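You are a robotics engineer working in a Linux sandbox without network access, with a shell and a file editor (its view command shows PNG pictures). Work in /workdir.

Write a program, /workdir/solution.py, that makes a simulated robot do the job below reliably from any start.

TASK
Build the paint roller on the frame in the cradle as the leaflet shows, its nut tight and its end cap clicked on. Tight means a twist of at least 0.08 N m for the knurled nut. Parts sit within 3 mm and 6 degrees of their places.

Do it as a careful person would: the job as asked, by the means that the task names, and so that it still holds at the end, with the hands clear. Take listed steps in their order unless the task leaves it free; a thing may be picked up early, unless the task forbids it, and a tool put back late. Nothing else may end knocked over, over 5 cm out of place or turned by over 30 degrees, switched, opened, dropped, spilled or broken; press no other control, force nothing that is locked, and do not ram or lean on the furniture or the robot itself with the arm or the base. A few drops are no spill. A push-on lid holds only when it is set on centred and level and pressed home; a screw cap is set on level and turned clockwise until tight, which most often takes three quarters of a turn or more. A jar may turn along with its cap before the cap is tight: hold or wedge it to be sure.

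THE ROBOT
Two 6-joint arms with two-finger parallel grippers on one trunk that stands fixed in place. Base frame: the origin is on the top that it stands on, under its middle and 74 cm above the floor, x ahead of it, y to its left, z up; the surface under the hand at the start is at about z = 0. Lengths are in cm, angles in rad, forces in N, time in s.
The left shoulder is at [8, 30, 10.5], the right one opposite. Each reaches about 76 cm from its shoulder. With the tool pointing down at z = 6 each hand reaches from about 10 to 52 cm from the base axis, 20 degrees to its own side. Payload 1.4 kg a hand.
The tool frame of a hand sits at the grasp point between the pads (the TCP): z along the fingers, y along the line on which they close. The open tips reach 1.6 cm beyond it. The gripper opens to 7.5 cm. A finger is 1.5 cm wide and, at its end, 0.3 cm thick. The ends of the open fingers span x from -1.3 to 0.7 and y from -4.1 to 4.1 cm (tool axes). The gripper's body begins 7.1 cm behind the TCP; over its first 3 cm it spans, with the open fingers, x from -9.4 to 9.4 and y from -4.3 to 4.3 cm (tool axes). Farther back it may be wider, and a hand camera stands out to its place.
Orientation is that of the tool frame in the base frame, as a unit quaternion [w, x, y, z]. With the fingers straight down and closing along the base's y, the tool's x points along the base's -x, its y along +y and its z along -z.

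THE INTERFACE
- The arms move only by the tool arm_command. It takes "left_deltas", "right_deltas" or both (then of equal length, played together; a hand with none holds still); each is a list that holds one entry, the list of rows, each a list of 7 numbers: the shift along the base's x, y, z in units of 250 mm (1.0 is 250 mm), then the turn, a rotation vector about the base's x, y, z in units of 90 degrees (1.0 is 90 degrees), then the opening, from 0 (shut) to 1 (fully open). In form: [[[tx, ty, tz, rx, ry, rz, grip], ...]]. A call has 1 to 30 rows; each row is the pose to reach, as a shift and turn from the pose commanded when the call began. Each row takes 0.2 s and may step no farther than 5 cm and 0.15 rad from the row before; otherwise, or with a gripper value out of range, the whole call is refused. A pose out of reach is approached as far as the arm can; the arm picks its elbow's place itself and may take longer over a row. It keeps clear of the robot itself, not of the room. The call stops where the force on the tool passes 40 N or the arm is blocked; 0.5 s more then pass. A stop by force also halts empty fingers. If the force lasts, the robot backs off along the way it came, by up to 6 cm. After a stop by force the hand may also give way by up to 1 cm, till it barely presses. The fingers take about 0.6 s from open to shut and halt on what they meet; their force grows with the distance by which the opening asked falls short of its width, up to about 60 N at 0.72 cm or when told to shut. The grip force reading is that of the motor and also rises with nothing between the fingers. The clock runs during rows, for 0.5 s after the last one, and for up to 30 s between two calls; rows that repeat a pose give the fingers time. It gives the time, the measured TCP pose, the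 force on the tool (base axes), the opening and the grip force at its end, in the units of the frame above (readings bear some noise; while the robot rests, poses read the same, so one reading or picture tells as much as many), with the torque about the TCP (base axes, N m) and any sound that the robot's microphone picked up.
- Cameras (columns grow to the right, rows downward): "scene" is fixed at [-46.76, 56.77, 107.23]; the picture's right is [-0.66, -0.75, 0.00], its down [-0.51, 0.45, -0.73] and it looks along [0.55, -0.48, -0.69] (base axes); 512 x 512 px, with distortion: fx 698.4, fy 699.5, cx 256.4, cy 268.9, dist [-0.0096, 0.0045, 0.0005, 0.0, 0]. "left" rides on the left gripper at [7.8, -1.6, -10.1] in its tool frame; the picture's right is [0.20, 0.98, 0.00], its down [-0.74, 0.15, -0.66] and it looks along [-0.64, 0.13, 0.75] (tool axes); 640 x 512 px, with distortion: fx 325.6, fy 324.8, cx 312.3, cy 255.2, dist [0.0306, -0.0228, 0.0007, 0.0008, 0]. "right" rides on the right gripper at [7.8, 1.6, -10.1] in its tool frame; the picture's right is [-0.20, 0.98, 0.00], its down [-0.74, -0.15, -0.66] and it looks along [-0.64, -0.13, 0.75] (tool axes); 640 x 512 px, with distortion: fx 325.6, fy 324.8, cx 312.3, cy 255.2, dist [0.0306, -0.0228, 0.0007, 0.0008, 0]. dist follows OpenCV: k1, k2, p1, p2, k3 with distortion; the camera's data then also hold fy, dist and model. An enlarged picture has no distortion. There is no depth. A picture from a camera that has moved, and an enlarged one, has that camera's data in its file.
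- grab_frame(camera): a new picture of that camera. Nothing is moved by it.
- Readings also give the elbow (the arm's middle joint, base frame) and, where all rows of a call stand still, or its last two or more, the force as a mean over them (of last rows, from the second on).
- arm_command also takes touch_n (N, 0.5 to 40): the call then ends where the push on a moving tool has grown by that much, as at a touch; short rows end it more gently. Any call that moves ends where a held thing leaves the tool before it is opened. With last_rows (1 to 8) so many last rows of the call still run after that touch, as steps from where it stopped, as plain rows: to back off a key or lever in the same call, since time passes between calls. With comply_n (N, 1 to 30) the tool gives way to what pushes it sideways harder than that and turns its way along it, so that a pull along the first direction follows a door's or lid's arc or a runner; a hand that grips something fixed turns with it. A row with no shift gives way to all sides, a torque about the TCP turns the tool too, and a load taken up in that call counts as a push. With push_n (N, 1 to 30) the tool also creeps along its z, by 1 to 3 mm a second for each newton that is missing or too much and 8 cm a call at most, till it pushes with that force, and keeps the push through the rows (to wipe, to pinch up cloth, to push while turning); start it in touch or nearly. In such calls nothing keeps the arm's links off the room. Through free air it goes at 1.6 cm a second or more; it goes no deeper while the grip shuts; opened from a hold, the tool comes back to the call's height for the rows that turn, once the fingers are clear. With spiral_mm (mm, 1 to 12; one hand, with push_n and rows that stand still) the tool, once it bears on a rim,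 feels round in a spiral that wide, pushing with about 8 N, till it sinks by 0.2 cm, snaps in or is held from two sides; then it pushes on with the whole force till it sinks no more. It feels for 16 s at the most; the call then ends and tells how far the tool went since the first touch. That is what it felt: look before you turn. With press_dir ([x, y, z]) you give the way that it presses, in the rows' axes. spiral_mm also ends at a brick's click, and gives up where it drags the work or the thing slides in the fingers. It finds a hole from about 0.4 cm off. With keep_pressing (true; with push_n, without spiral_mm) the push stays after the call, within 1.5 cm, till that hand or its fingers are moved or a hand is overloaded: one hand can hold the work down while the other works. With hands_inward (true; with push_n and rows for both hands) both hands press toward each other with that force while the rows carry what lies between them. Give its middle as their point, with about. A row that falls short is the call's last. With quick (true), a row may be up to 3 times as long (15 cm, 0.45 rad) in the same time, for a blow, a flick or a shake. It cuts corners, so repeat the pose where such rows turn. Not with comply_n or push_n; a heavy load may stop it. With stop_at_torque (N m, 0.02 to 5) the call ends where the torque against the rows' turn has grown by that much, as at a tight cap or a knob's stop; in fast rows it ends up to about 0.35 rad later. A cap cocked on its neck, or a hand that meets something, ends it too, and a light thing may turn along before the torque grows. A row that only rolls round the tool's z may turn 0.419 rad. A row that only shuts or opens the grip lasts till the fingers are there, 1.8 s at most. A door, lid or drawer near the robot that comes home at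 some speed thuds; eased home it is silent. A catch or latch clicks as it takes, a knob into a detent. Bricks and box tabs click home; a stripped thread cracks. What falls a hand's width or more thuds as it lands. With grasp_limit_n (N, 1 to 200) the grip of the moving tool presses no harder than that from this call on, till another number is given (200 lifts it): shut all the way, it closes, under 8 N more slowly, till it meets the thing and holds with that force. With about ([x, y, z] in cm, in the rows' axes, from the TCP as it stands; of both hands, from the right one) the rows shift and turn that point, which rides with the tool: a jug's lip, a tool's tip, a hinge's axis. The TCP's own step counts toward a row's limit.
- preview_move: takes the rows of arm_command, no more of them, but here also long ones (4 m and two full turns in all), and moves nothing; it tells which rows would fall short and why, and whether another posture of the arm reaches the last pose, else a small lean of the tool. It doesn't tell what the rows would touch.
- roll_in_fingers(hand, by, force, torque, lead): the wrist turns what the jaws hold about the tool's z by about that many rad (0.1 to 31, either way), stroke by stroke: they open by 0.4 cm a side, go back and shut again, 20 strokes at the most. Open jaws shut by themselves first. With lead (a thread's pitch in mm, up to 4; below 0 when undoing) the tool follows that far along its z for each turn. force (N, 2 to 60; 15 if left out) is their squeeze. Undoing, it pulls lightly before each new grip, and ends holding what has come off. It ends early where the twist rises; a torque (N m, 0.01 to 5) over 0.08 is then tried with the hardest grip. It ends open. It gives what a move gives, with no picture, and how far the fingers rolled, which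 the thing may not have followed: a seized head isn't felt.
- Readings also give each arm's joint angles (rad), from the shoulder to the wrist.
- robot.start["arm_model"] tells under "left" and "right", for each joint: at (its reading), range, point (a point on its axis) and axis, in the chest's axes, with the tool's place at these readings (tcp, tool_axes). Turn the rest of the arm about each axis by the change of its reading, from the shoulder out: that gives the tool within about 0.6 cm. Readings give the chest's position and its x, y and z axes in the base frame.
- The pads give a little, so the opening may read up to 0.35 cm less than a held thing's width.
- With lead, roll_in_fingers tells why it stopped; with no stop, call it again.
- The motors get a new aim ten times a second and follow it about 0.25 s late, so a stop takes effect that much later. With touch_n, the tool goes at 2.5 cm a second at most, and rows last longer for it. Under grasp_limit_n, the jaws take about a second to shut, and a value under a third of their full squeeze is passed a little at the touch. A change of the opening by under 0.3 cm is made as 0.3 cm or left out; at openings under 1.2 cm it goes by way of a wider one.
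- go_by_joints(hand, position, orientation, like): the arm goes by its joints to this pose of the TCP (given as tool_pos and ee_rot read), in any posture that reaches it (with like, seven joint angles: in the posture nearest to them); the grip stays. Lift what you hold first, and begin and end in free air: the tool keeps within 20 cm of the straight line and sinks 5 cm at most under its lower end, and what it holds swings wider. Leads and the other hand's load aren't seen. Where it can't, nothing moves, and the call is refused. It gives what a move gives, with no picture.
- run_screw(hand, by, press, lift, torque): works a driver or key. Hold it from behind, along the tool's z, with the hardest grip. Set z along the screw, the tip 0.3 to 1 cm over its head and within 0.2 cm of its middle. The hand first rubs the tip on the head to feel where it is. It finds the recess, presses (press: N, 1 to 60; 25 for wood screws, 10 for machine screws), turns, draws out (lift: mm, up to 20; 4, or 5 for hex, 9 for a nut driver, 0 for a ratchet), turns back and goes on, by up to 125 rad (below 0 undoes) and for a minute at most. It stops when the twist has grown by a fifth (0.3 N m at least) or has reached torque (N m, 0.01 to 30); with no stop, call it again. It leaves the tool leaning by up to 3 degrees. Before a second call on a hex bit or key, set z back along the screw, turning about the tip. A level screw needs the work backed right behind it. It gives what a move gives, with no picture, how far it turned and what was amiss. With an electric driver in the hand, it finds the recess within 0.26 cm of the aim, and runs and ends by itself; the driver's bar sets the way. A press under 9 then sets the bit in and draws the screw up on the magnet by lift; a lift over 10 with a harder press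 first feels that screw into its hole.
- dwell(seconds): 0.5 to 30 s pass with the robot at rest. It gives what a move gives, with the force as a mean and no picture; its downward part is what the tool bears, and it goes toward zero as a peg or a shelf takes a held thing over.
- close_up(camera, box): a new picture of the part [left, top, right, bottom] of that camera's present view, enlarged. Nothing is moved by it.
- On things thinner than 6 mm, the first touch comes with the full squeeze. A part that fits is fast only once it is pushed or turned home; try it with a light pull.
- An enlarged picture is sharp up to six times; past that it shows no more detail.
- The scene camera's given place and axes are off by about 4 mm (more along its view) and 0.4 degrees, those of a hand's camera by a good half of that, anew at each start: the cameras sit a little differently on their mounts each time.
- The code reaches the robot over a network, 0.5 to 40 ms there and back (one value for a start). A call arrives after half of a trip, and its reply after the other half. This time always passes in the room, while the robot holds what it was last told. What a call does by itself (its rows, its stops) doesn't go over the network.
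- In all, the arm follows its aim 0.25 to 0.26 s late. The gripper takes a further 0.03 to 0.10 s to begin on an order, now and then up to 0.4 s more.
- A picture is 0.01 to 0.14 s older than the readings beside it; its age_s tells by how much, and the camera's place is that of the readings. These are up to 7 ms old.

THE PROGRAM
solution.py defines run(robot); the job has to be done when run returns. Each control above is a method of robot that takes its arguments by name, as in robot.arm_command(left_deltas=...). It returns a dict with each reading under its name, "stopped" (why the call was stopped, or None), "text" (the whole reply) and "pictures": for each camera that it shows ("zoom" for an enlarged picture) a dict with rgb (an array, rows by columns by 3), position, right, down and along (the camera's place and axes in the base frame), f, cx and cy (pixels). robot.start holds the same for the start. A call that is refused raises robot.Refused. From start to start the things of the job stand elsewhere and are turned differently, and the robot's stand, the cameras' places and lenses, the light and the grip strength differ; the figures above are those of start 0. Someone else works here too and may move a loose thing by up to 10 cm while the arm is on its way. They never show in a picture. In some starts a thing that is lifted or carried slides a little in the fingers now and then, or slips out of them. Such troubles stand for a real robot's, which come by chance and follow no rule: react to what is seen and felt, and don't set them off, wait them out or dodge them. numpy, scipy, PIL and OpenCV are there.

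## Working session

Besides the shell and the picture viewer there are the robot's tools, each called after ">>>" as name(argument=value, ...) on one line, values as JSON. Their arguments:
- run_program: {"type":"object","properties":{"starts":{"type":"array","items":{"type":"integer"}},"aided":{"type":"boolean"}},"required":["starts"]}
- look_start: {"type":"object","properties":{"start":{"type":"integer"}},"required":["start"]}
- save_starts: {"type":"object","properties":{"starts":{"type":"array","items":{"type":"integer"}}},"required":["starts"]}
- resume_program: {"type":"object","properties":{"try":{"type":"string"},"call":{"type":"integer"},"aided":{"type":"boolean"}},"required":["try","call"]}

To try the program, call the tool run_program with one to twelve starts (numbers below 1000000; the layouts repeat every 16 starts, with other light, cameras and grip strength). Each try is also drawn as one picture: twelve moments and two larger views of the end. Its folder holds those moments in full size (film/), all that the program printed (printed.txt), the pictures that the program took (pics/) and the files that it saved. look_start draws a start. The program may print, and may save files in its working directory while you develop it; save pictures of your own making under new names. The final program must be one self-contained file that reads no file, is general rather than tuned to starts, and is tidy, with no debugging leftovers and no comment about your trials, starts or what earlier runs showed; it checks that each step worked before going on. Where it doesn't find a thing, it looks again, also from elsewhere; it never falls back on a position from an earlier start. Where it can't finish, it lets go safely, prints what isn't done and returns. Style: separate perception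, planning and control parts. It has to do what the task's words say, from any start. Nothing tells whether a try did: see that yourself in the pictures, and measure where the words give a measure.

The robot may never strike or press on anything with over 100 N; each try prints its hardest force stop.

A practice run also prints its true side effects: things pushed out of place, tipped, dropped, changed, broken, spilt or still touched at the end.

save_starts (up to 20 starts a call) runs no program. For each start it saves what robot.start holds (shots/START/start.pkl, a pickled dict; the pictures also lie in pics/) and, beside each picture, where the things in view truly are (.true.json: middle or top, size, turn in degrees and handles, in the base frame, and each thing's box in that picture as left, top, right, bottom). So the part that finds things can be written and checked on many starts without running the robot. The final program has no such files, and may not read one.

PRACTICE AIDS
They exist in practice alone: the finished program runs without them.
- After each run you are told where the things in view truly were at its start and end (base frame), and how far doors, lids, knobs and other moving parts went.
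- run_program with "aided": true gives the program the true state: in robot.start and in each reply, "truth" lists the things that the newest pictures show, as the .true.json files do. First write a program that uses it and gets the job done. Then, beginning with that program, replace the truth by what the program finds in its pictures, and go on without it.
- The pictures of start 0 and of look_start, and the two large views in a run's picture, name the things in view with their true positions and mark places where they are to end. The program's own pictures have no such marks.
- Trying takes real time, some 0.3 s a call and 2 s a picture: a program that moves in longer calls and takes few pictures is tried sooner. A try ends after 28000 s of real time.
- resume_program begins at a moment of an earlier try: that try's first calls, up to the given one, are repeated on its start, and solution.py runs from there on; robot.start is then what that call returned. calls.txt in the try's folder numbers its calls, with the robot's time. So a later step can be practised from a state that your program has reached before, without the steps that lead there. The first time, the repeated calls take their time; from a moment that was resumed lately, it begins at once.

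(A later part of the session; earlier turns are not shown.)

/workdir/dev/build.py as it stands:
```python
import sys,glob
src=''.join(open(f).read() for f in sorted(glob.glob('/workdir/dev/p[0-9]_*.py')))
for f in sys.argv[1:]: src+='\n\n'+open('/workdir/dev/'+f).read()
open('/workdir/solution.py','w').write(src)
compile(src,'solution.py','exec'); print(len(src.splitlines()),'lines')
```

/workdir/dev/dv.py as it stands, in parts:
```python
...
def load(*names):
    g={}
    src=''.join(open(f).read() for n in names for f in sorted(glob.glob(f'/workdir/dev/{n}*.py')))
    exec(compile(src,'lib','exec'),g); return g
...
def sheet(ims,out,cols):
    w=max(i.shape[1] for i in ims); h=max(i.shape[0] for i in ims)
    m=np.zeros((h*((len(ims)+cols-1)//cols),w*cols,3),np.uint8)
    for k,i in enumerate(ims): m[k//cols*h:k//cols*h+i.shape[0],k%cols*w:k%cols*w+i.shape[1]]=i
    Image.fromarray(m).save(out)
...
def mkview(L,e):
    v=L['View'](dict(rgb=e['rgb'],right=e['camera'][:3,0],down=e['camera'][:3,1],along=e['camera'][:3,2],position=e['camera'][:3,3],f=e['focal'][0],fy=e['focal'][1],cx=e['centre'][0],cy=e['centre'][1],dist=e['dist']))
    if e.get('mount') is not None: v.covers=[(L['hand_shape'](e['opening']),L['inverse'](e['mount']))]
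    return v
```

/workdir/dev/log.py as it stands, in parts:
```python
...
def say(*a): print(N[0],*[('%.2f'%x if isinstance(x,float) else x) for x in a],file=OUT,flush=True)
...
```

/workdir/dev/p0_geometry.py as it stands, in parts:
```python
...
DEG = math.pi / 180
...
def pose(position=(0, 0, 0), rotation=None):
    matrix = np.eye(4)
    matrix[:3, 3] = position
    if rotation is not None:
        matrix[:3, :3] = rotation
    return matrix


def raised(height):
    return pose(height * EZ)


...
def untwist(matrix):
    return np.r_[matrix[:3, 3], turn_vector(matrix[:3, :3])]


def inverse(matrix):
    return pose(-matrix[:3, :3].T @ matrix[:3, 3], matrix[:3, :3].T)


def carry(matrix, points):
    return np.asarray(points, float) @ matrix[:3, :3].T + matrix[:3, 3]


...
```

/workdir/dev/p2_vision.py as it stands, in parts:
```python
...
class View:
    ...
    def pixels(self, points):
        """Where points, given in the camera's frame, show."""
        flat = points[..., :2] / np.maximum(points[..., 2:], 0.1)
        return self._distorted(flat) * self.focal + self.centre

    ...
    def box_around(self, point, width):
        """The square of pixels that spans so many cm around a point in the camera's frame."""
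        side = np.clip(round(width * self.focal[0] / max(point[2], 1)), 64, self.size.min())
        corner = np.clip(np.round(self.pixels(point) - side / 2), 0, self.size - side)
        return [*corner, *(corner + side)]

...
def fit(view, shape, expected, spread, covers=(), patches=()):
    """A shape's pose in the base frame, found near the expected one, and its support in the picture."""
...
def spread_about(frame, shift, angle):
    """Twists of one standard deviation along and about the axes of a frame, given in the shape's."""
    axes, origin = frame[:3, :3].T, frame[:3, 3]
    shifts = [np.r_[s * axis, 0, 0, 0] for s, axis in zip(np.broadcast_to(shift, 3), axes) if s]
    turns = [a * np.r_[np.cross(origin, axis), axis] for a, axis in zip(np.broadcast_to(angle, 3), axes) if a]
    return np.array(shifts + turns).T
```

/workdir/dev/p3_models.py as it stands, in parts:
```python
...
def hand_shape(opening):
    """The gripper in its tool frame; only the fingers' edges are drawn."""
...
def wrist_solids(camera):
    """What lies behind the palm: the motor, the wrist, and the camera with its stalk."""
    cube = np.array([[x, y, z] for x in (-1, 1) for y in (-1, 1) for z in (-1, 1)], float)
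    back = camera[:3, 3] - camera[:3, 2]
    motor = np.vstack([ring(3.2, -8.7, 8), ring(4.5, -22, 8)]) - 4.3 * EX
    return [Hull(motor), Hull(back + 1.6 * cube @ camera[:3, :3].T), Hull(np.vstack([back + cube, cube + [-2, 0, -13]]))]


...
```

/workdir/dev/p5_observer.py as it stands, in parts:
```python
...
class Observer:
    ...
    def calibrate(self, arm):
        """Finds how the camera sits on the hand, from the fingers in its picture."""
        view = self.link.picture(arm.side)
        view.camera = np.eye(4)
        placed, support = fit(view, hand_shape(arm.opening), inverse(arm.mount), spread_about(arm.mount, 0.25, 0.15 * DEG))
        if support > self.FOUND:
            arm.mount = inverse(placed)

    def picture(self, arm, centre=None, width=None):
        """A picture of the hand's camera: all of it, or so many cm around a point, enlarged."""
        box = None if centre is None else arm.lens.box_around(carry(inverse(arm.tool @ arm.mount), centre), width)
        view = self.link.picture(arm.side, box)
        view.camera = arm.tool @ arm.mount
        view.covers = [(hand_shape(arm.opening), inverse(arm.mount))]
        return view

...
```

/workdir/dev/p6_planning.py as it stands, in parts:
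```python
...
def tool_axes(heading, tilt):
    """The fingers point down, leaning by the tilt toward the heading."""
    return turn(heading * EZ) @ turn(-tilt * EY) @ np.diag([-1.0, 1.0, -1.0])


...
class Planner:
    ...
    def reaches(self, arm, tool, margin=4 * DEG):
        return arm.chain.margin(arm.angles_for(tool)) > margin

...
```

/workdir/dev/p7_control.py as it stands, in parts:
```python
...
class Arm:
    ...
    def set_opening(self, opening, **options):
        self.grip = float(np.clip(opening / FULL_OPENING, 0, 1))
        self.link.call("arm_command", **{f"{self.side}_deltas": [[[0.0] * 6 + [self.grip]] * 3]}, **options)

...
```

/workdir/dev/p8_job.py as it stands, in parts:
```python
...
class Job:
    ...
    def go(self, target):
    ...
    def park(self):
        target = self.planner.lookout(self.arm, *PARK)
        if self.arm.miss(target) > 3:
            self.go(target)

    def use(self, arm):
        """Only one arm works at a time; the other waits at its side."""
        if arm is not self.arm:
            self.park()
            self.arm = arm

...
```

```bash
cd /workdir && cat dev/p2_vision.py dev/p4_bench.py dev/p5_observer.py
```

```text
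# ======================================================================================
# Perception: pictures and the fitting of shapes to them
# ======================================================================================

class View:
    """One picture with its lens.

    camera is its pose, and doubt holds twists of that of one standard deviation each.
    """

    ORIENTATIONS = 8

    def __init__(self, picture):
        self.rgb = np.asarray(picture["rgb"], np.float32)
        self.size = np.array(self.rgb.shape[1::-1])
        axes = np.array([picture["right"], picture["down"], picture["along"]], float).T
        self.camera = pose(picture["position"], Rotation.from_matrix(axes).as_matrix())
        self.focal = np.array([picture["f"], picture.get("fy", picture["f"])], float)
        self.centre = np.array([picture["cx"], picture["cy"]], float)
        self.distortion = np.asarray(picture.get("dist", np.zeros(5)), float)
        self.smooth = cv2.GaussianBlur(self.rgb, (0, 0), 0.7)
        self.doubt = np.diag([0.5, 0.5, 1.0, 0.5 * DEG, 0.5 * DEG, 0.5 * DEG])
        self.covers = []
        self._edge_maps = {}

    def doubt_of(self, placed):
        """The camera's doubt as twists of a thing that has this pose in the base frame."""
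        return carry_twists(inverse(placed) @ self.camera, self.doubt)

    def pixels(self, points):
        """Where points, given in the camera's frame, show."""
        flat = points[..., :2] / np.maximum(points[..., 2:], 0.1)
        return self._distorted(flat) * self.focal + self.centre

    def sample(self, image, points):
        """The image's values at points of the base frame, and which of these are in the picture."""
        seen = carry(inverse(self.camera), points)
        pixels = self.pixels(seen)
        column, row = np.moveaxis(np.clip(np.round(pixels), 0, self.size - 1).astype(int), -1, 0)
        return image[row, column], self.shows(pixels) & (seen[..., 2] > 2)

    def uncovered(self, points, covers, margin):
        """Which points of the base frame neither the view's own covers nor the given ones hide."""
        free = np.ones(len(points), bool)
        for shape, placed in [*((shape, self.camera @ placed) for shape, placed in self.covers), *covers]:
            back = inverse(placed)
            free &= ~shape.hides(carry(back, self.camera[:3, 3]), carry(back, points), margin)
        return free

    def _distorted(self, flat):
        k1, k2, p1, p2, _ = self.distortion
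        x, y = flat[..., 0], flat[..., 1]
        r2 = np.minimum(x * x + y * y, 2.0)
        gain = 1 + k1 * r2 + k2 * r2 * r2
        return np.stack([x * gain + 2 * p1 * x * y + p2 * (r2 + 2 * x * x),
                         y * gain + 2 * p2 * x * y + p1 * (r2 + 2 * y * y)], -1)

    def shows(self, pixels, margin=0):
        return ((pixels >= margin) & (pixels <= self.size - 1 - margin)).all(-1)

    def box_around(self, point, width):
        """The square of pixels that spans so many cm around a point in the camera's frame."""
        side = np.clip(round(width * self.focal[0] / max(point[2], 1)), 64, self.size.min())
        corner = np.clip(np.round(self.pixels(point) - side / 2), 0, self.size - side)
        return [*corner, *(corner + side)]

    def read(self, image, pixels):
        """The image's values at a two-dimensional array of pixels."""
        pixels = np.asarray(pixels, np.float32)
        return cv2.remap(image, pixels[..., 0], pixels[..., 1], cv2.INTER_LINEAR, borderMode=cv2.BORDER_REPLICATE)

    def edge_map(self, blur):
        """Per direction, how near each pixel is to an edge that runs across that direction."""
        if blur not in self._edge_maps:
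            dx, dy = (cv2.Sobel(self.smooth, cv2.CV_32F, *order) / 8 for order in ((1, 0), (0, 1)))
            xx, yy, xy = (dx * dx).sum(2), (dy * dy).sum(2), (dx * dy).sum(2)
            strength = np.sqrt(np.hypot(xx - yy, 2 * xy))
            strength = strength / (cv2.GaussianBlur(strength, (0, 0), 3) + 3 * np.median(strength) + 1)
            direction = np.arctan2(2 * xy, xx - yy)
            layers = []
            for k in range(self.ORIENTATIONS):
                agreement = np.maximum(np.cos(direction - 2 * math.pi * k / self.ORIENTATIONS), 0) ** 3
                layer = np.minimum(strength, 1) * agreement
                layer = cv2.dilate(layer, cv2.getStructuringElement(cv2.MORPH_ELLIPSE, (int(blur) // 2 * 2 + 1,) * 2))
                layers.append(cv2.GaussianBlur(layer, (0, 0), blur / 2))
            self._edge_maps[blur] = np.stack(layers)
        return self._edge_maps[blur]

    def nearest_edges(self, pixels, normals, reach):
        """Along each normal, the distance to the likeliest edge and that edge's contrast."""
        spacing = 0.5 if reach < 8 else 1.0
        along = np.arange(-reach - 1.5, reach + 1.51, spacing)
        line = pixels[:, None] + along[None, :, None] * normals[:, None]
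        sideways = normals[:, None, ::-1] * [1, -1]
        profile = sum(self.read(self.smooth, line + k * sideways) for k in (-1.5, 0, 1.5)) / 3
        lag = int(1 / spacing)
        slope = np.linalg.norm(profile[:, 2 * lag:] - profile[:, :-2 * lag], axis=2) / 2
        along = along[lag:-lag]
        before, here, after = slope[:, :-2], slope[:, 1:-1], slope[:, 2:]
        merit = np.sqrt(here) * np.exp(-(along[1:-1] / reach) ** 2) * ((here >= before) & (here > after))
        rows, best = np.arange(len(pixels)), merit.argmax(1)
        before, here, after = before[rows, best], here[rows, best], after[rows, best]
        fraction = np.clip((after - before) / np.maximum(2 * (2 * here - before - after), 1e-6), -0.5, 0.5)
        return along[1:-1][best] + fraction * spacing, here * (merit[rows, best] > 0)


class Outline:
    """The edges of a shape that one view shows of it, for a pose of the shape in its camera's frame.

    covers lists (shape, pose in the camera's frame) of things that may stand in front.
    """

    def __init__(self, view, shape, placed, covers=(), spacing=5):
        self.view = view
        eye = inverse(placed)[:3, 3]
        step = spacing * max(np.linalg.norm(eye), 8) / view.focal[0]
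        points, tangents = shape.edges(eye, step)
        seen = carry(placed, points)
        keep = (seen[:, 2] > 2) & view.shows(view.pixels(seen), 3)
        keep &= np.linalg.norm(np.cross(unit(points - eye), tangents), axis=1) > 0.25
        for cover, cover_placed in [*view.covers, *covers]:
            back = inverse(cover_placed)
            keep &= ~cover.hides(back[:3, 3], carry(back, seen), 0.08)
        self.points, self.tangents = points[keep], tangents[keep]

    def drawn(self, placed):
        """The points' pixels and the edges' normals in the picture."""
        pixels = self.view.pixels(carry(placed, self.points))
        ahead = self.view.pixels(carry(placed, self.points + 0.02 * self.tangents))
        return pixels, unit(ahead - pixels)[:, ::-1] * [1, -1]

    def equations(self, placed, reach):
        """Edge misses in pixels, their change with a twist of the shape, and their weights."""
        pixels, normals = self.drawn(placed)
        miss, contrast = self.view.nearest_edges(pixels, normals, reach)
        x, y, z = carry(placed, self.points).T
        across = np.c_[normals, -(normals[:, 0] * x + normals[:, 1] * y) / z] * (self.view.focal[0] / z)[:, None]
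        across = across @ placed[:3, :3]
        return miss, np.c_[across, np.cross(self.points, across)], np.clip((contrast - 1) / 4, 0, 1)

    def support(self, placed, tolerance):
        """The share of the points that lie on an edge of the picture."""
        if len(self.points) == 0:
            return 0.0
        miss, _, weight = self.equations(placed, 3 * tolerance)
        return float(np.mean((np.abs(miss) < tolerance) * np.minimum(2 * weight, 1)))


def refine(view, shape, guess, spread, reaches, covers=(), start=None):
    """Draws a shape's pose onto the edges of a picture.

    guess is the expected pose in the camera's frame; the columns of spread are twists of the
    shape of one standard deviation each.  Returns the pose and the support that it finds.
    """
    placed = guess if start is None else start
    to_sigmas = np.linalg.pinv(spread)
    for reach in reaches:
        outline = Outline(view, shape, placed, covers)
        if len(outline.points) < 8:
            return placed, 0.0
        for _ in range(2):
            miss, jacobian, weight = outline.equations(placed, reach)
            jacobian = jacobian @ spread
            gone = to_sigmas @ untwist(inverse(guess) @ placed)
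            change = np.zeros(len(gone))
            for scale in (reach / 2, reach / 3, reach / 4):
                trust = weight / (1 + ((miss - jacobian @ change) / scale) ** 2) ** 2 / scale ** 2 / 4
                normal = jacobian.T @ (jacobian * trust[:, None]) + np.eye(len(gone))
                change = np.linalg.solve(normal, jacobian.T @ (trust * miss) - gone)
            placed = placed @ twist(spread @ change)
    return placed, outline.support(placed, max(1.0, reaches[-1] / 2.5))


def search(view, shape, guess, spread, blurs, covers=(), patches=(), keep=3):
    """The few poses near the guess that best match a picture's edges, found by sampling.

    patches lists (points of the shape, mask): the match gains where these lie on the mask.
    """
    outline = Outline(view, shape, guess, covers, spacing=10)
    if len(outline.points) < 8:
        return [guess]
    normals = outline.drawn(guess)[1]
    layer = np.round(np.arctan2(normals[:, 1], normals[:, 0]) / math.pi * view.ORIENTATIONS).astype(int) % view.ORIENTATIONS
    patches = [(points, 0.15 * cv2.GaussianBlur(mask.astype(np.float32), (0, 0), 2)) for points, mask in patches]
    random = np.random.default_rng(0)

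    def lookup(samples, points):
        twists = samples @ spread.T
        turned = Rotation.from_rotvec(twists[:, 3:]).as_matrix()
        moved = points @ (guess[:3, :3] @ turned).transpose(0, 2, 1) + carry(guess, twists[:, :3])[:, None]
        pixels = np.clip(np.round(view.pixels(moved)), 0, view.size - 1).astype(int)
        return pixels[..., 1], pixels[..., 0]

    def merit(samples, blur):
        value = view.edge_map(blur)[(layer, *lookup(samples, outline.points))].mean(1)
        for points, image in patches:
            value += image[lookup(samples, points)].mean(1)
        return value - 0.002 * (samples ** 2).sum(1)

    samples = random.normal(size=(3000, spread.shape[1])) * 1.2
    for blur in blurs:
        best = samples[np.argsort(-merit(samples, blur))[:40]]
        parents = best[random.integers(len(best), size=(3, 800))]
        samples = np.vstack([best, parents[0] + random.uniform(0.05, 0.6, (800, 1)) * (parents[1] - parents[2])])
    return [guess @ twist(spread @ x) for x in samples[np.argsort(-merit(samples, blurs[-1]))[:keep * 8:8]]]


def fit(view, shape, expected, spread, covers=(), patches=()):
    """A shape's pose in the base frame, found near the expected one, and its support in the picture."""
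    to_camera = inverse(view.camera)
    guess, covers = to_camera @ expected, [(cover, to_camera @ placed) for cover, placed in covers]
    outline = Outline(view, shape, guess, covers, spacing=10)
    if len(outline.points) < 8:
        return expected, 0.0
    pixels = outline.drawn(guess)[0]
    doubt = math.sqrt(sum(((outline.drawn(guess @ twist(x))[0] - pixels) ** 2).mean() for x in spread.T))
    blurs = [blur for blur in (20, 12, 12, 8, 8, 5, 5) if blur < max(doubt, 6)] + [3]
    reaches = (8, 6, 4, 3.5) if view.focal[0] > 900 else (6, 4, 3, 2.5)
    fits = [refine(view, shape, guess, spread, reaches, covers, start)
            for start in search(view, shape, guess, spread, blurs, covers, patches)]
    placed, support = max(fits, key=lambda found: found[1])
    return view.camera @ placed, support


def spread_about(frame, shift, angle):
    """Twists of one standard deviation along and about the axes of a frame, given in the shape's."""
    axes, origin = frame[:3, :3].T, frame[:3, 3]
    shifts = [np.r_[s * axis, 0, 0, 0] for s, axis in zip(np.broadcast_to(shift, 3), axes) if s]
    turns = [a * np.r_[np.cross(origin, axis), axis] for a, axis in zip(np.broadcast_to(angle, 3), axes) if a]
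    return np.array(shifts + turns).T


# ======================================================================================
# Perception: finding the cradle, the leaflet and the parts on the table
# ======================================================================================

def table_grid(step, xs=(4, 57), ys=(-37, 37)):
    return np.stack(np.meshgrid(np.arange(*xs, step), np.arange(*ys, step), 0.0), -1).reshape(-1, 3)


def colour_masks(view):
    """Which pixels have which colour, judged against the table's."""
    points = table_grid(1.5, (10, 46), (-28, 28))
    colours, shown = view.sample(view.smooth, points)
    shown &= view.uncovered(points, [], 0.2)
    woody = shown & (colours[:, 0] > 1.25 * colours[:, 2] + 4) & (colours[:, 0] > colours[:, 1])
    table = np.median(colours[woody] if woody.any() else colours, axis=0)
    red, light, blue = np.log((view.smooth + 8) / (table + 8)).transpose(2, 0, 1)
    warm, cool = red - light, blue - light
    grey = cool - 0.1 * light
    return {"table": (np.abs(grey) < 0.1) & (np.abs(warm) < 0.07) & (light > -0.8),
            "black": (light < -0.55) & ((grey > 0.1) | (light < -1.1)) & (warm > -0.35) & (warm < 0.1),
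            "white": (light > -0.55) & (grey > 0.11) & (warm > -0.35),
            "green": (warm < -0.4) & (cool < 0.25),
            "yellow": (cool < -0.22) & (warm < -0.33 * cool) & (warm > -0.25)}


def silhouette_match(view, masks, kind, feet):
    """How well a part's colour fills its outline at each place and ends there, on bare table; 1 at best."""
    around = np.linspace(-0.5, 0.5, 7) * math.pi
    near, far = np.c_[np.cos(around), np.sin(around), 0 * around], np.c_[-np.cos(around), np.sin(around), 0 * around]
    top, core = kind.height * EZ, kind.width / 2 - max(0.3, 0.1 * kind.width)
    front = np.vstack([(core + kind.radius - kind.width / 2) * near + 0.05 * top + 0.1 * EZ, core * near + top / 2])
    lid = core * np.vstack([near, far[1:-1]]) + 0.96 * top
    outside = (kind.radius + 0.35) * np.vstack([near, near[[0, -1]], far]) + np.repeat([0, 0.5, 1], [7, 2, 7])[:, None] * top
    toward = unit((view.camera[:3, 3] - feet) * [1, 1, 0])
    axes = np.stack([toward, np.cross(EZ, toward), np.broadcast_to(EZ, toward.shape)], 1)

    def share(mask, points):
        return np.logical_and(*view.sample(mask, feet[:, None] + points @ axes)).mean(1)

    colour, bare = masks[kind.colour], share(masks["table"], (kind.radius + 1) * near)
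    filled = (share(colour, front) + share(colour if kind.height < 2 else ~masks["table"], lid)) / 2
    return filled - 2 * (1 - share(~colour, outside)) - np.maximum(0.5 - bare, 0)


class Part:
    """A loose part and the place on the table under its middle."""

    def __init__(self, kind, foot):
        self.kind, self.foot = kind, foot


class Bench:
    """What is known of the table.

    cradle, spindle and leaflet are poses; stack lists the kind and height of each part on the spindle.
    """

    def __init__(self):
        self.cradle = self.spindle = self.leaflet = None
        self.cradle_support = 0.6
        self.stack, self.loose, self.empty_places = [], [], []

    @property
    def covers(self):
        return [(FRAME, self.cradle), *((kind.shape, self.spindle @ raised(height)) for kind, height in self.stack)]

    def loose_of(self, kind):
        return [part for part in self.loose if part.kind is kind]

    def find_cradle(self, view):
        """Looks for the green handle all over the table, then for the cradle's edges around it."""
        green = colour_masks(view)["green"]
        places = table_grid(1.0, (15, 60))
        places = places[np.logical_and(*view.sample(green, places + HANDLE[0, 2] * EZ))]
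        middle, guesses = HANDLE.mean(0) * [1, 1, 0], []
        beside = np.vstack([(HANDLE - middle) * [1, 3, 1], (HANDLE[[0, 1, -2, -1]] - middle) * [1.8, 1, 1]])
        for heading in np.arange(-180, 180, 6) * DEG if len(places) else []:
            axes = turn(heading * EZ)
            on, off = (view.sample(green, places[:, None] + points @ axes.T)[0].mean(1) for points in (HANDLE - middle, beside))
            guesses.append(((on - off).max(), pose(places[(on - off).argmax()] - axes @ middle, axes)))
        for _, guess in sorted(guesses, key=lambda guess: -guess[0])[:6]:
            spread = np.c_[spread_about(pose(middle), (0.7, 0.7, 0), (0, 0, 3 * DEG)), view.doubt_of(guess)]
            placed, support = fit(view, CRADLE, guess, spread, [(FRAME, guess)], [(HANDLE, green)])
            if support > self.cradle_support:
                self.cradle_support = support
                self.cradle = self.spindle = pose(placed[:3, 3] * [1, 1, 0], turn(math.atan2(placed[1, 0], placed[0, 0]) * EZ))

    def register(self, view):
        """Corrects a view's camera by the cradle in it; tells whether that worked."""
        ends = carry(self.cradle, np.linspace(0, 23, 12)[:, None] * EX + EZ)
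        if (view.sample(view.rgb, ends)[1] & view.uncovered(ends, [], 0)).mean() < 0.3:
            return False
        patches = [(HANDLE, colour_masks(view)["green"])]
        placed, support = fit(view, CRADLE, self.cradle, view.doubt_of(self.cradle), self.covers, patches)
        if support > 0.55:
            view.camera = self.cradle @ inverse(placed) @ view.camera
        return support > 0.55

    def find_leaflet(self, views):
        """The line beyond the cradle where the wood gives way to white; x points across it."""
        cells = table_grid(0.5, (30, 75), (-30, 30))
        white, wood = np.zeros((2, len(cells)))
        for view in views:
            masks, free = colour_masks(view), view.uncovered(cells, [(CRADLE, self.cradle), *self.covers], 0.2)
            white += free & np.logical_and(*view.sample(masks["white"], cells))
            wood += free & np.logical_and(*view.sample(masks["table"], cells))
        paper = (white - wood) / (white + wood + 1)

        def contrast(line):
            across = carry(inverse(line), cells)[:, 0]
            return paper[np.abs(across - 1.5) < 1.5].sum() - paper[np.abs(across + 1.5) < 1.5].sum()

        self.leaflet = max((self.cradle @ pose(x * EX, turn(heading * EZ)) for x in np.arange(24, 45, 0.5)
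                            for heading in np.arange(-20, 21, 2) * DEG), key=contrast)

    def find_parts(self, views, kinds, least_merit):
        """Brings the loose parts up to date and returns the kinds that are missing.

        kinds has one entry for each part that there should be.  One clear view gives a merit of 1.
        """
        masks = [colour_masks(view) for view in views]
        found = [(merit, Part(kind, foot)) for kind in dict.fromkeys(kinds) for merit, foot in self._places(views, masks, kind)]
        missing, self.loose = list(kinds), []
        for merit, part in sorted(found, key=lambda entry: -entry[0]):
            gaps = [np.linalg.norm(part.foot - other.foot) - other.kind.radius for other in self.loose]
            if merit > least_merit and part.kind in missing and min(gaps, default=math.inf) > part.kind.radius - 0.5:
                missing.remove(part.kind)
                self.loose.append(part)
        return missing

    def _places(self, views, masks, kind):
        """Where a part of this kind may stand: what speaks for it in the views, less what speaks against."""
        feet, covers = table_grid(0.3), [(CRADLE, self.cradle), *self.covers]
        feet = feet[carry(inverse(self.leaflet), feet)[:, 0] < -kind.radius]
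        middles, merit = feet + kind.height / 2 * EZ, np.zeros(len(feet))
        for view, mask in zip(views, masks):
            rim = unit((view.camera[:3, 3] - feet) * [1, 1, 0]) * (kind.width / 2 - 0.35)
            cells = np.flatnonzero(np.logical_and(*view.sample(mask[kind.colour], middles + rim)))
            match = silhouette_match(view, mask, kind, feet[cells])
            cells, match = cells[match > 0.4], match[match > 0.4]
            merit[cells] += (match - 0.4) / 0.6 * view.uncovered(middles[cells], covers, 0.1)
        places = []
        while merit.max() > 0.25 and len(places) < 6:
            close = np.linalg.norm(feet - feet[merit.argmax()], axis=1) < 1.5
            places.append([merit.max(), np.average(feet[close], 0, merit[close] ** 2)])
            merit[close] = 0
        for known in (part.foot for part in self.loose_of(kind)):
            same = [place for place in places if np.linalg.norm(place[1] - known) < 1.5] or [[0.0, known]]
            seen, foot = same[0]
            places = [place for place in places if place is not same[0]] + [[seen + 1.05, (known + seen * foot) / (1 + seen)]]
        for place in places:
            around = place[1] + np.vstack([ring(r, kind.height / 2, 10) for r in (0.3, kind.radius, kind.radius + 0.7)])
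            place[0] -= 2 * sum(np.logical_and(*view.sample(mask["table"], around)).mean() > 0.95 for view, mask in zip(views, masks))
            place[0] -= 0.5 * sum(part.kind is kind and np.linalg.norm(part.foot - place[1]) < 1.5 for part in self.empty_places)
        return places


# ======================================================================================
# Perception: measuring with the hands' cameras
# ======================================================================================

class Load:
    """A part in the fingers: its pose in the tool frame, and the place that it was taken from."""

    def __init__(self, kind, placed, origin):
        self.kind, self.placed, self.origin = kind, placed, origin


class Observer:
    """Takes the pictures, and by them keeps the bench, the arms' errors and their loads up to date."""

    FOUND = 0.47

    def __init__(self, link, bench):
        self.link, self.bench = link, bench
        self.scene_lens = View(link.reading["pictures"]["scene"])

    def scene(self):
        lens = self.scene_lens
        view = self.link.picture("scene", lens.box_around(carry(inverse(lens.camera), (28, 0, 3)), 72))
        if self.bench.cradle is not None:
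            self.bench.register(view)
        return view

    def calibrate(self, arm):
        """Finds how the camera sits on the hand, from the fingers in its picture."""
        view = self.link.picture(arm.side)
        view.camera = np.eye(4)
        placed, support = fit(view, hand_shape(arm.opening), inverse(arm.mount), spread_about(arm.mount, 0.25, 0.15 * DEG))
        if support > self.FOUND:
            arm.mount = inverse(placed)

    def picture(self, arm, centre=None, width=None):
        """A picture of the hand's camera: all of it, or so many cm around a point, enlarged."""
        box = None if centre is None else arm.lens.box_around(carry(inverse(arm.tool @ arm.mount), centre), width)
        view = self.link.picture(arm.side, box)
        view.camera = arm.tool @ arm.mount
        view.covers = [(hand_shape(arm.opening), inverse(arm.mount))]
        return view

    def anchor(self, arm, angles, view):
        """Learns from the cradle in a hand's picture where that hand truly was."""
        view.camera = arm.tool_at(angles) @ arm.mount
        view.doubt = carry_twists(inverse(arm.mount), arm.errors.spread(angles))
        if self.bench.register(view):
            arm.errors.learn(angles, inverse(arm.chain.forward(angles)[0]) @ view.camera @ inverse(arm.mount))
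        return view

    def sight(self, arm):
        view = self.picture(arm)
        view.covers += [(arm.load.kind.shape, inverse(arm.mount) @ arm.load.placed)] if arm.load else []
        return self.anchor(arm, arm.angles, view)

    def _fit_part(self, arm, kind, expected, spreads, covers=()):
        """A part's pose, or None.  Each later spread is wider and has to fit clearly better."""
        view = self.picture(arm, carry(expected, kind.height / 2 * EZ), 1.25 * max(kind.height, 2 * kind.radius) + 2)
        fits = [fit(view, kind.shape, expected, spread, covers) for spread in spreads]
        placed, support = fits[np.argmax([support - 0.06 * rank for rank, (_, support) in enumerate(fits)])]
        return placed if support > self.FOUND else None

    def foot(self, arm, kind, expected, doubt):
        """Where exactly a part stands on the table; None if it is not there."""
        spreads = [spread_about(np.eye(4), (shift, shift, min(shift, 0.3)), (0.3 * DEG, 0.3 * DEG, 0)) for shift in (doubt, 2.5 * doubt)]
        placed = self._fit_part(arm, kind, pose(expected), spreads, [(CRADLE, self.bench.cradle), *self.bench.covers])
        return None if placed is None else placed[:3, 3]

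    def check_load(self, arm):
        """Measures how the part lies in the fingers; tells whether it is there."""
        load = arm.load
        pinch = raised(min(load.kind.height / 2 + load.kind.fingertips / 2, load.kind.fingertips + 1.5))
        spreads = [spread_about(pinch, (shift, 0.04, shift), (0.5 * DEG, angle, 0)) for shift, angle in ((0.12, 1.5 * DEG), (0.45, 7 * DEG))]
        placed = self._fit_part(arm, load.kind, arm.tool @ load.placed, spreads)
        if placed is not None:
            load.placed = inverse(arm.tool) @ placed
        return placed is not None

    def check_spindle(self, arm):
        """Measures how the spindle leans, since the frame has play in the cradle."""
        bench = self.bench
        view = self.picture(arm, carry(bench.spindle, (SPINDLE_TIP - 1.1) * EZ), 6)
        covers = bench.covers + ([(arm.load.kind.shape, arm.tool @ arm.load.placed)] if arm.load else [])
        placed, support = fit(view, SPINDLE, bench.cradle, spread_about(raised(6), (0.1, 0.03, 0.02), (0.8 * DEG, 0.3 * DEG, 0)), covers)
        if support > self.FOUND:
            bench.spindle = placed

    def height_on_spindle(self, arm, kind, expected):
        """How high a part sits on the spindle, if that is near the expected height; else None."""
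        spindle = self.bench.spindle
        spreads = [spread_about(np.eye(4), (0.06, 0.06, 0.3), (DEG, DEG, 0))]
        placed = self._fit_part(arm, kind, spindle @ raised(expected), spreads, [*self.bench.covers, (SPINDLE, spindle)])
        return None if placed is None else placed[2, 3]
```

```bash
cd /workdir && cat dev/m7.py dev/dv.py dev/sub.py dev/r.py dev/show.py; ls shots shots/0; python3 -c "
import json
d=json.load(open('shots/0/pics/000_scene.true.json'))
print(d if not isinstance(d,list) else '\n'.join(map(str,d)))" | cut -c1-260
```

```text
# offline: grasp plans for all layouts
import sys; sys.path.insert(0,'/workdir/dev')
from dv import *
L=load('p0','p1','p2','p3','p4','p5','p6','p7','p8'); globals().update(L)
NAMES={'spindle collar':COLLAR,'flanged roller hub':FLANGED_HUB,'roller cage':CAGE,'plain roller hub':PLAIN_HUB,'knurled nut':NUT,'roller sleeve':SLEEVE,'roller end cap':CAP}
for s in range(16):
    st=pickle.load(open(f'/workdir/shots/{s}/start.pkl','rb')); T={}
    for f in glob.glob(f'/workdir/shots/{s}/pics/*.true.json'):
        d=json.load(open(f)); d=d if isinstance(d,list) else d.get('things',d)
        for t in d: T[(t['name'],tuple(t['centre']))]=t
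    j=Job(type('R',(),dict(start=st))); b=j.bench; T=list(T.values())
    fr=[t for t in T if 'frame' in t['name']][0]; lf=[t for t in T if 'leaf' in t['name']][0]
    b.cradle=b.spindle=pose([fr['centre'][0]-11.2,1,0]); b.leaflet=pose([*lf['centre'][:2],0],turn((lf['yaw']+90)*DEG*EZ))@pose(-9.6*EX)
    b.loose=[Part(NAMES[t['name']],np.array([*t['centre'][:2],0])) for t in T if t['name'] in NAMES]; o=[]; t0=time.time()
    for k in ORDER:
        if not b.loose_of(k): continue
        p=b.loose_of(k)[0]; g=j.planner.grasps(p)
        if g:
            g=g[0]; c=j.planner.grasp_clearance(j.planner.space(g.arm,g.opening,p),g,p.foot); aside=(g.heading-g.arm.chain.bearing(p.foot))/DEG; tilt=angle_between(g.placed[:3,2],-EZ)/DEG
            if c<1.5 or abs(aside)>45 or tilt>k.least_tilt+.1: o.append('%s(%.0f,%.0f) %s c%.1f a%.0f t%.0f'%(k.name[:3],*p.foot[:2],g.arm.side[0],c,aside,tilt))
        else: o.append('NONE %s(%.0f,%.0f)'%(k.name,*p.foot[:2]))
        b.loose.remove(p); b.stack.append((k,j.planner.seat(k)))
    print(s,'%.0fs'%(time.time()-t0),' | '.join(o))
import pickle,glob,json,time,os
import numpy as np, cv2
from PIL import Image
np.set_printoptions(precision=3,suppress=True,linewidth=170)
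def load(*names):
    g={}
    src=''.join(open(f).read() for n in names for f in sorted(glob.glob(f'/workdir/dev/{n}*.py')))
    exec(compile(src,'lib','exec'),g); return g
def overlay(view,items,scale=2,crop=None,label=''):
    im=cv2.resize(view.rgb.clip(0,255).astype(np.uint8),None,fx=scale,fy=scale,interpolation=cv2.INTER_CUBIC)
    for px,col in items:
        for u,v in px: cv2.circle(im,(int(round(((u+.5)*scale-.5)*8)),int(round(((v+.5)*scale-.5)*8))),8,col,-1,cv2.LINE_AA,3)
    if crop is not None: im=np.ascontiguousarray(im[int(crop[1]*scale):int(crop[3]*scale),int(crop[0]*scale):int(crop[2]*scale)])
    cv2.putText(im,label,(3,14),0,0.5,(255,0,255),1)
    return im
def sheet(ims,out,cols):
    w=max(i.shape[1] for i in ims); h=max(i.shape[0] for i in ims)
    m=np.zeros((h*((len(ims)+cols-1)//cols),w*cols,3),np.uint8)
    for k,i in enumerate(ims): m[k//cols*h:k//cols*h+i.shape[0],k%cols*w:k%cols*w+i.shape[1]]=i
    Image.fromarray(m).save(out)
def all_edges(L,shape,eye,step):
    h=shape.hides; shape.hides=lambda e,p,m: np.zeros(len(p),bool)
    P,T=shape.edges(eye,step); del shape.hides
    return P,T
def bundle(L,build,D,free,items,iters=5,reach=(3,2.5,2,2,2),sig=0.1,verbose=True):
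    """items: dict(view,P,spread,covers,[arg]); refines dims D[free] and poses."""
    D=dict(D); D0=dict(D)
    for it in range(iters):
        cache={}
        def shapes(arg):
            if arg not in cache:
                a=() if arg is None else (arg,)
                cache[arg]=(build(D,*a),[build({**D,k:D[k]+1e-4},*a) for k in free])
            return cache[arg]
        H=np.eye(len(free))/sig**2; b=np.array([(D0[k]-D[k])/sig**2 for k in free]); back=[]; rms=[]
        for e in items:
            S,Sk=shapes(e.get('arg'))
            v,P=e['view'],e['P']; eye=L['inverse'](P)[:3,3]
            o=L['Outline'](v,S,P,e.get('covers',()),spacing=4)
            step=4*max(np.linalg.norm(eye),8)/v.focal[0]
            A,_=all_edges(L,S,eye,step)
            from scipy.spatial import cKDTree
            idx=cKDTree(A).query(o.points)[1]
            r=reach[min(it,len(reach)-1)]*e.get('rs',1)
            miss,J,w=o.equations(P,r)
            K=np.zeros((len(miss),len(free)))
            for j,s in enumerate(Sk):
                B,_=all_edges(L,s,eye,step)
                if len(B)==len(A): K[:,j]=(J[:,:3]*(B-A)[idx]).sum(1)/1e-4
            w=w/(1+(miss/(r/3))**2)**2/e.get('rs',1)**2
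            J=J@e['spread']; g=np.linalg.pinv(e['spread'])@L['untwist'](L['inverse'](e['guess'])@P) if 'guess' in e else np.zeros(J.shape[1])
            N=np.linalg.inv(J.T@(J*w[:,None])+np.eye(J.shape[1])); C=K.T@(J*w[:,None]); bj=J.T@(w*miss)-g
            H+=K.T@(K*w[:,None])-C@N@C.T; b+=K.T@(w*miss)-C@N@bj
            back.append((N,C,bj)); rms.append(np.sqrt((w*miss**2).sum()/w.sum()))
        x=np.linalg.solve(H,b)
        for k,d in zip(free,x): D[k]+=d
        for e,(N,C,bj) in zip(items,back): e['P']=e['P']@L['twist'](e['spread']@N@(bj-C.T@x))
        if verbose: print(it,'rms',np.mean(rms).round(3),'step',np.abs(x).max().round(3))
    sd=np.sqrt(np.diag(np.linalg.inv(H)))
    print(', '.join('%s=%.3f(%d)'%(k,D[k],1000*s) for k,s in zip(free,sd)))
    return D
def stream(path):
    f=open(path,'rb'); out=[]
    while True:
        try: out.append(pickle.load(f))
        except EOFError: return out
def mkview(L,e):
    v=L['View'](dict(rgb=e['rgb'],right=e['camera'][:3,0],down=e['camera'][:3,1],along=e['camera'][:3,2],position=e['camera'][:3,3],f=e['focal'][0],fy=e['focal'][1],cx=e['centre'][0],cy=e['centre'][1],dist=e['dist']))
    if e.get('mount') is not None: v.covers=[(L['hand_shape'](e['opening']),L['inverse'](e['mount']))]
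    return v
def sub(f,*pairs):
    f='/workdir/dev/'+f; s=open(f).read()
    for a,b in pairs:
        assert s.count(a)==1,(f,s.count(a),a); s=s.replace(a,b)
    open(f,'w').write(s)
def between(f,a,b,new):
    f='/workdir/dev/'+f; s=open(f).read(); i=s.index(a); j=s.index(b,i) if b else len(s)
    open(f,'w').write(s[:i]+new+s[j:])
def run(robot):
    j=Job(robot)
    for a in j.arms: j.observer.calibrate(a); j.use(a)
    j.park()
    for k,p in ((NUT,(9.8,-16.7)),(NUT,(9.8,16.7)),(SLEEVE,(16.4,23.2)),(CAP,(20,-28)),(COLLAR,(8,-12))):
        p=np.array([*p,0.]); arm=j.arms[int(p[1]<0)]; say(k.name,p)
        for tilt in (-16,0,16,26):
            o=''
            for aside in range(-105,106,15):
                g=Grasp(arm,k,arm.chain.bearing(p)+aside*DEG,tilt*DEG); T=g.tool(p)
                if not j.planner.reaches(arm,T): o+='   j'; continue
                t=robot.preview_move(**{arm.side+'_deltas':[[arm._row(arm.read,arm.chain.forward(arm.angles_for(T))[0])]]})['text']
                o+='  ok' if 'fall short' not in t else ' %3s'%t.split('short by ')[1].split(' ')[0][:3] if 'short by' in t else '   ?'
            say('%3d'%tilt,o)
    # pictures of the right hand from the left camera
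    r,l=j.arms[1],j.arms[0]; j.arm=l; j.go(j.planner.lookout(l,(30,24,21),22,60)); j.arm=r; out=[]
    for op,hd,z in ((4.2,0,19),(7.5,0,19),(4.2,85,19),(7.5,85,19),(4.2,40,19)):
        r.set_opening(op); j.go(pose([33,-12,z],tool_axes(hd*DEG,22*DEG))); c=carry(r.tool,[-1,0,-6]); v=j.observer.picture(l,c,28)
        out.append(dict(rgb=v.rgb.astype(np.uint8),camera=v.camera,focal=v.focal,centre=v.centre,dist=v.distortion,tool=r.tool,op=r.opening,hmount=r.mount))
    pickle.dump(out,open('hand.pkl','wb'))
# show.py RUNDIR cols n1 n2 ... : overlays of logged fits
import sys; sys.path.insert(0,'/workdir/dev')
from dv import *
L=load('p0','p1','p2','p3'); globals().update(L)
K={k.name:k.shape for k in L.values() if type(k).__name__=='Kind'}; K.update(cradle=CRADLE,spindle=SPINDLE,frame=FRAME)
def view_of(es):
    e=[e for e in es if e['rgb'] is not None][0]; v=mkview(L,dict(e,rgb=cv2.imdecode(e['rgb'],1))); v.covers=[(hand_shape(o),p) for o,p in e['own']]; return v
if __name__=='__main__':
    run=glob.glob(f'/workdir/runs/{sys.argv[1]}*')[0]; ims=[]; vs=stream(run+'/views.pkl')
    for n in sys.argv[3:]:
        es=[e for e in vs if e['n']==int(n)]
        if not es: print('no',n); continue
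        v=view_of(es); e=max(es,key=lambda e:e['support']); P=inverse(e['camera'])@e['P']
        items=[(Outline(v,K[e['tag']],P,[(K[c],inverse(e['camera'])@p) for c,p in e['covers']],spacing=12).drawn(P)[0],(255,0,255))] if e['tag'] in K else []
        im=overlay(v,items,1)
        if e['side']!='scene': im=np.ascontiguousarray(im[::-1,::-1])
        cv2.putText(im,'%s %.2f'%(n,e['support']),(3,14),0,0.5,(255,0,255),1); ims.append(im)
    sheet(ims,'/tmp/a.png',int(sys.argv[2]))
shots:
0
1
10
11
12
13
14
15
2
3
4
5
6
7
8
9

shots/0:
pics
start.pkl
{'time_s': 0.0, 'things': [{'name': 'spindle collar', 'centre': [19.7, 16.4, 0.5], 'size': [1.8, 1.8, 0.9], 'yaw': 11.0, 'tilt': 0, 'foot_top_z': [0.0, 0.9], 'box': [180, 400, 190, 411]}, {'name': 'spindle collar', 'centre': [36.9, 7.0, 0.5], 'size': [1.8, 1.8
```

```bash
cd /workdir && cat > dev/h1.py <<'E'
import sys; sys.path.insert(0,'/workdir/dev')
from dv import *
L=load('p0','p1','p2','p3'); globals().update(L)
from scipy.spatial import ConvexHull
H=pickle.load(open('/workdir/runs/023_start2/hand.pkl','rb')); ims=[]
for e in H:
    v=mkview(L,e); im=v.rgb.astype(np.uint8).copy(); P=inverse(v.camera)@e['tool']
    if len(sys.argv)>1:
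      for s in hand_shape(e['op']).solids+wrist_solids(e['hmount']):
        px=v.pixels(carry(P,s.corners)); h=ConvexHull(px).vertices
        cv2.polylines(im,[np.int32(px[h]*8)],True,(255,0,255),1,cv2.LINE_AA,3)
    ims.append(np.ascontiguousarray(im[::-1,::-1]))
sheet(ims,'/tmp/a.png',3)
E
python3 dev/h1.py 1
```

```text
(no output)
```

View /tmp/a.png

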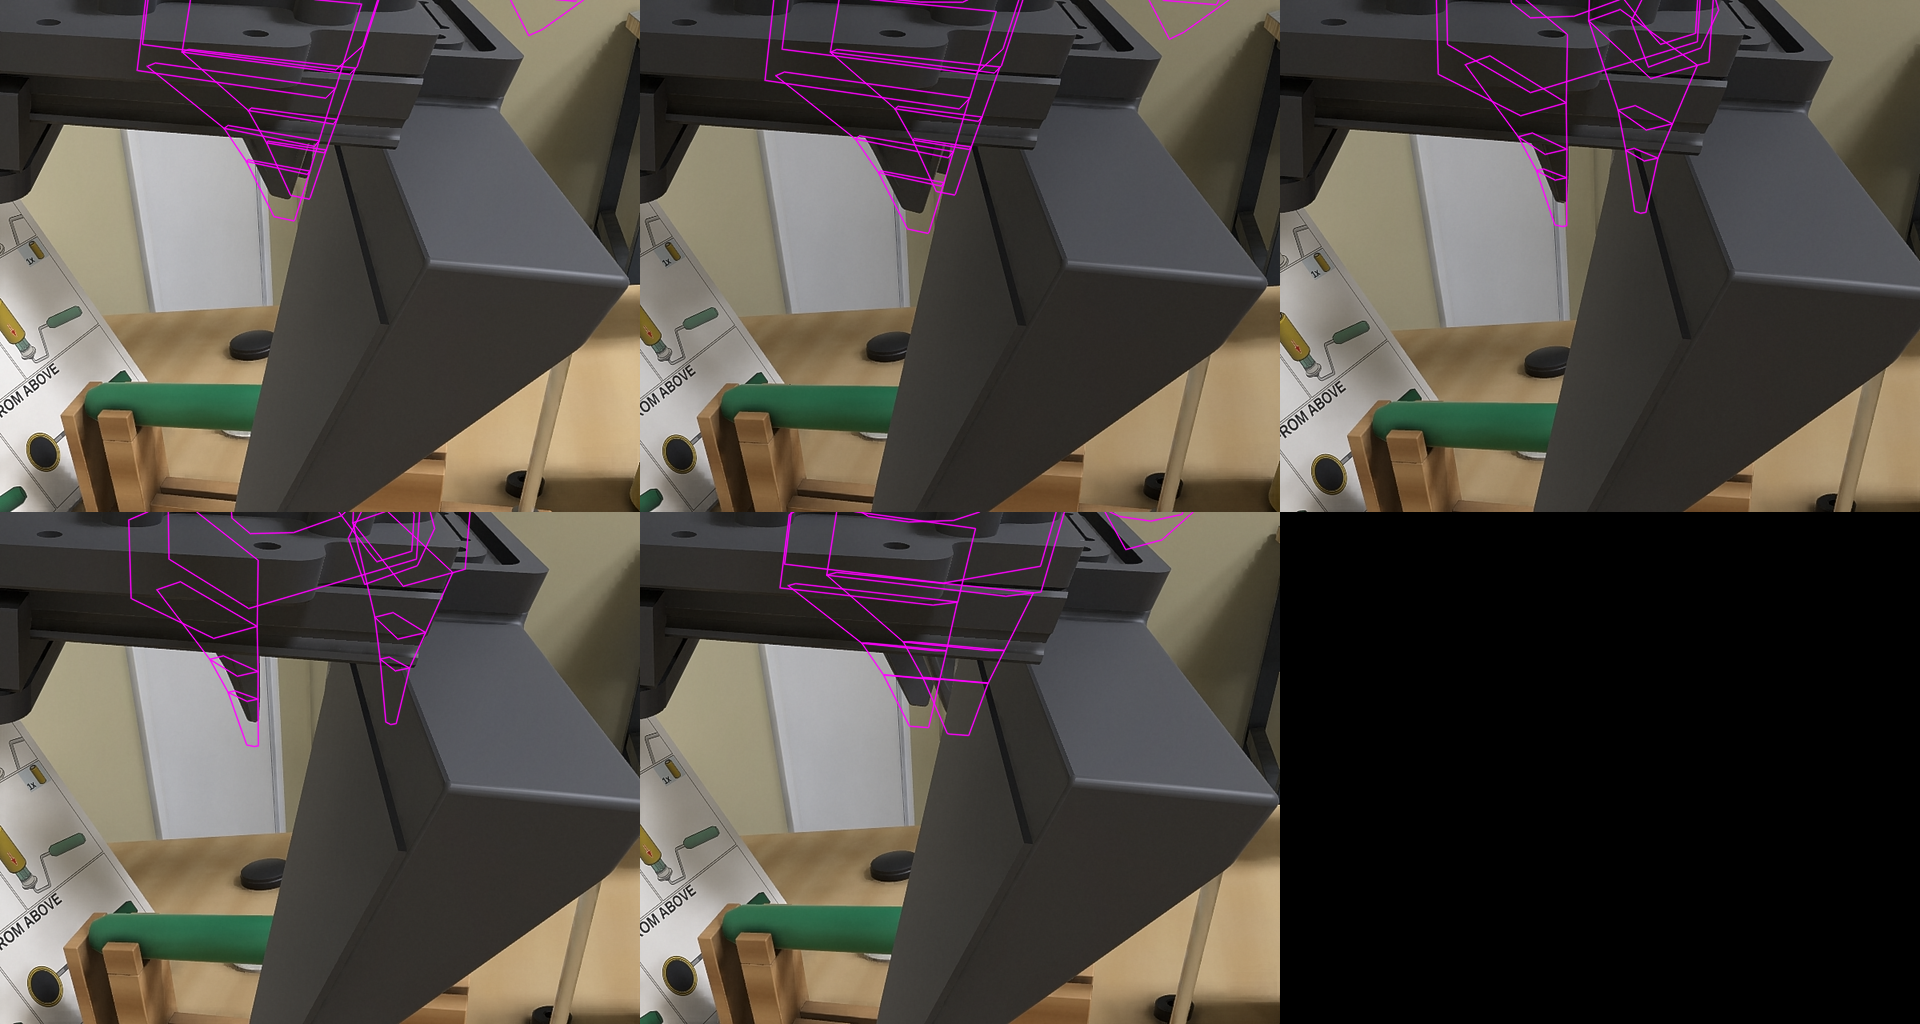

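```bash
cd /workdir && cat > dev/r.py <<'E'
def run(robot):
    j=Job(robot)
    for a in j.arms: j.observer.calibrate(a); j.use(a)
    j.park()
    l=j.arms[0]; j.arm=l; out=[]; lens=j.observer.scene_lens
    for op,hd,tl in ((4.2,-41,-43),(7.5,-41,-43),(4.2,49,0),(7.5,49,0),(4.2,-41,0),(4.2,100,20),(4.2,-100,20),(4.2,-41,45)):
        T=pose([36,22,12],tool_axes(hd*DEG,tl*DEG))
        if not j.planner.reaches(l,T,0): say('no',hd,tl)
        l.set_opening(op)
        try: j.go(T)
        except Exception as e: say(e)
        c=carry(l.tool,[-1,0,-6]); v=j.link.picture('scene',lens.box_around(carry(inverse(lens.camera),c),25))
        out.append(dict(rgb=v.rgb.astype(np.uint8),camera=v.camera,focal=v.focal,centre=v.centre,dist=v.distortion,tool=l.tool,op=l.opening,hmount=l.mount))
    pickle.dump(out,open('hand.pkl','wb'))
E
python3 dev/build.py log.py r.py
```

```text
1617 lines
```

>>> run_program(starts=[2])

```text
start 2: the program ran to its end; ended at 63 s after 35 calls; force stops 0; side effects: none; picture: runs/024_start2/film.png
truly, at the start (base frame, cm): spindle collar middle [19.5, -6.2, 0.5], turned -13.0 degrees; spindle collar middle [15.6, 21.5, 0.5], turned -89.0 degrees; flanged roller hub middle [37.1, -12.5, 0.9], turned -171.0 degrees; roller cage middle [31.8, 10.2, 2.4], turned -46.0 degrees; plain roller hub middle [28.6, -7.3, 0.7], turned 63.0 degrees; roller sleeve middle [12.0, -5.7, 5.1], turned -65.0 degrees; knurled nut middle [9.8, -16.7, 0.6], turned 90.0 degrees; roller end cap middle [40.1, -25.9, 0.6], turned 158.0 degrees; folded teal t-shirt middle [28.7, 42.5, 3.1], turned -89.0 degrees; folded teal t-shirt middle [29.0, 42.9, 1.0], turned -91.0 degrees; leaflet middle [57.2, 5.7, 13.3], turned -99.0 degrees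; roller frame middle [31.2, 1.0, 9.3], turned 0.0 degrees
truly, at the end (base frame, cm): spindle collar middle [19.5, -6.2, 0.5], turned -13.0 degrees; spindle collar middle [15.6, 21.5, 0.5], turned -89.0 degrees; flanged roller hub middle [37.1, -12.5, 0.9], turned -171.0 degrees; roller cage middle [31.8, 10.2, 2.4], turned -46.0 degrees; plain roller hub middle [28.6, -7.3, 0.7], turned 63.0 degrees; roller sleeve middle [12.0, -5.7, 5.1], turned -65.0 degrees; knurled nut middle [9.8, -16.7, 0.6], turned 90.0 degrees; roller end cap middle [40.1, -25.9, 0.6], turned 158.0 degrees; roller frame middle [31.2, 1.0, 9.3], turned 0.0 degrees; folded teal t-shirt middle [28.7, 42.5, 3.1], turned -89.0 degrees; folded teal t-shirt middle [29.0, 42.9, 1.0], turned -91.0 degrees; leaflet middle [64.0, 4.9, 13.3], turned -94.0 degrees
```

```bash
cd /workdir && cat runs/024_start2/out.txt; cat > dev/h1.py <<'E'
import sys; sys.path.insert(0,'/workdir/dev')
from dv import *
L=load('p0','p1','p2','p3'); globals().update(L)
from scipy.spatial import ConvexHull
H=pickle.load(open('/workdir/runs/024_start2/hand.pkl','rb')); ims=[]
for e in H:
    v=mkview(L,e); im=v.rgb.astype(np.uint8).copy(); im=(255*(im/255.)**0.55).astype(np.uint8)
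    T,s=fit(v,hand_shape(e['op']),e['tool'],spread_about(raised(-5),0.7,1.2*DEG)); P=inverse(v.camera)@T; print(s,untwist(inverse(e['tool'])@T))
    if len(sys.argv)>1:
      for s in hand_shape(e['op']).solids+wrist_solids(e['hmount']):
        px=v.pixels(carry(P,s.corners)); h=ConvexHull(px).vertices
        cv2.polylines(im,[np.int32(px[h]*8)],True,(255,0,255),1,cv2.LINE_AA,3)
    ims.append(im)
sheet(ims,'/tmp/a.png',4)
E
python3 dev/h1.py 1
```

```text
1    fit hand 0.98 [ 0.1  -0.1  -0.26] [ 0.06  0.04 -0.03]
2    fit hand 0.98 [ 0.04  0.29 -0.28] [ 0.04  0.01 -0.04]
3  go left [21.65 26.2  20.86] miss 0.43 margin 8.20
4  go right [ 21.9  -26.01  20.98] miss 0.10 margin 9.13
4 no -41 -43
8  go left [48.07 16.92  3.18] miss 15.79 margin 3.85
9 no -41 -43
13   SHORT ['left hand out of reach, approached as far as the arm can: row 1 (row 1: joint 4 at its end (1 is at the shoulder); short by 1.2 cm and 0.052 rad)']
13  go left [48.06 17.58  3.08] miss 15.64 margin 3.78
17  go left [36.06 21.78 12.12] miss 0.26 margin 12.62
20  go left [35.9  22.1  12.02] miss 0.14 margin 11.98
23  go left [35.74 21.93 12.05] miss 0.27 margin 11.69
24 no 100 20
27  go left [36.19 21.86 11.9 ] miss 0.48 margin 2.53
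31  go left [36.03 22.08 12.05] miss 0.14 margin 11.55
34  go left [35.81 22.02 11.82] miss 0.26 margin 46.06
0.5559044480323792 [-0.219  0.865 -0.277 -0.003  0.004  0.004]
0.40929484367370605 [-0.555 -1.746  0.127  0.01  -0.005  0.002]
0.7304748296737671 [-0.61   0.446 -0.188  0.004  0.005  0.001]
0.8328510522842407 [-0.652  0.153 -0.282 -0.022  0.017  0.003]
0.6808510422706604 [ 0.464  0.778 -0.145 -0.003  0.011  0.01 ]
0.0 [0. 0. 0. 0. 0. 0.]
0.0 [0. 0. 0. 0. 0. 0.]
0.0 [0. 0. 0. 0. 0. 0.]
```

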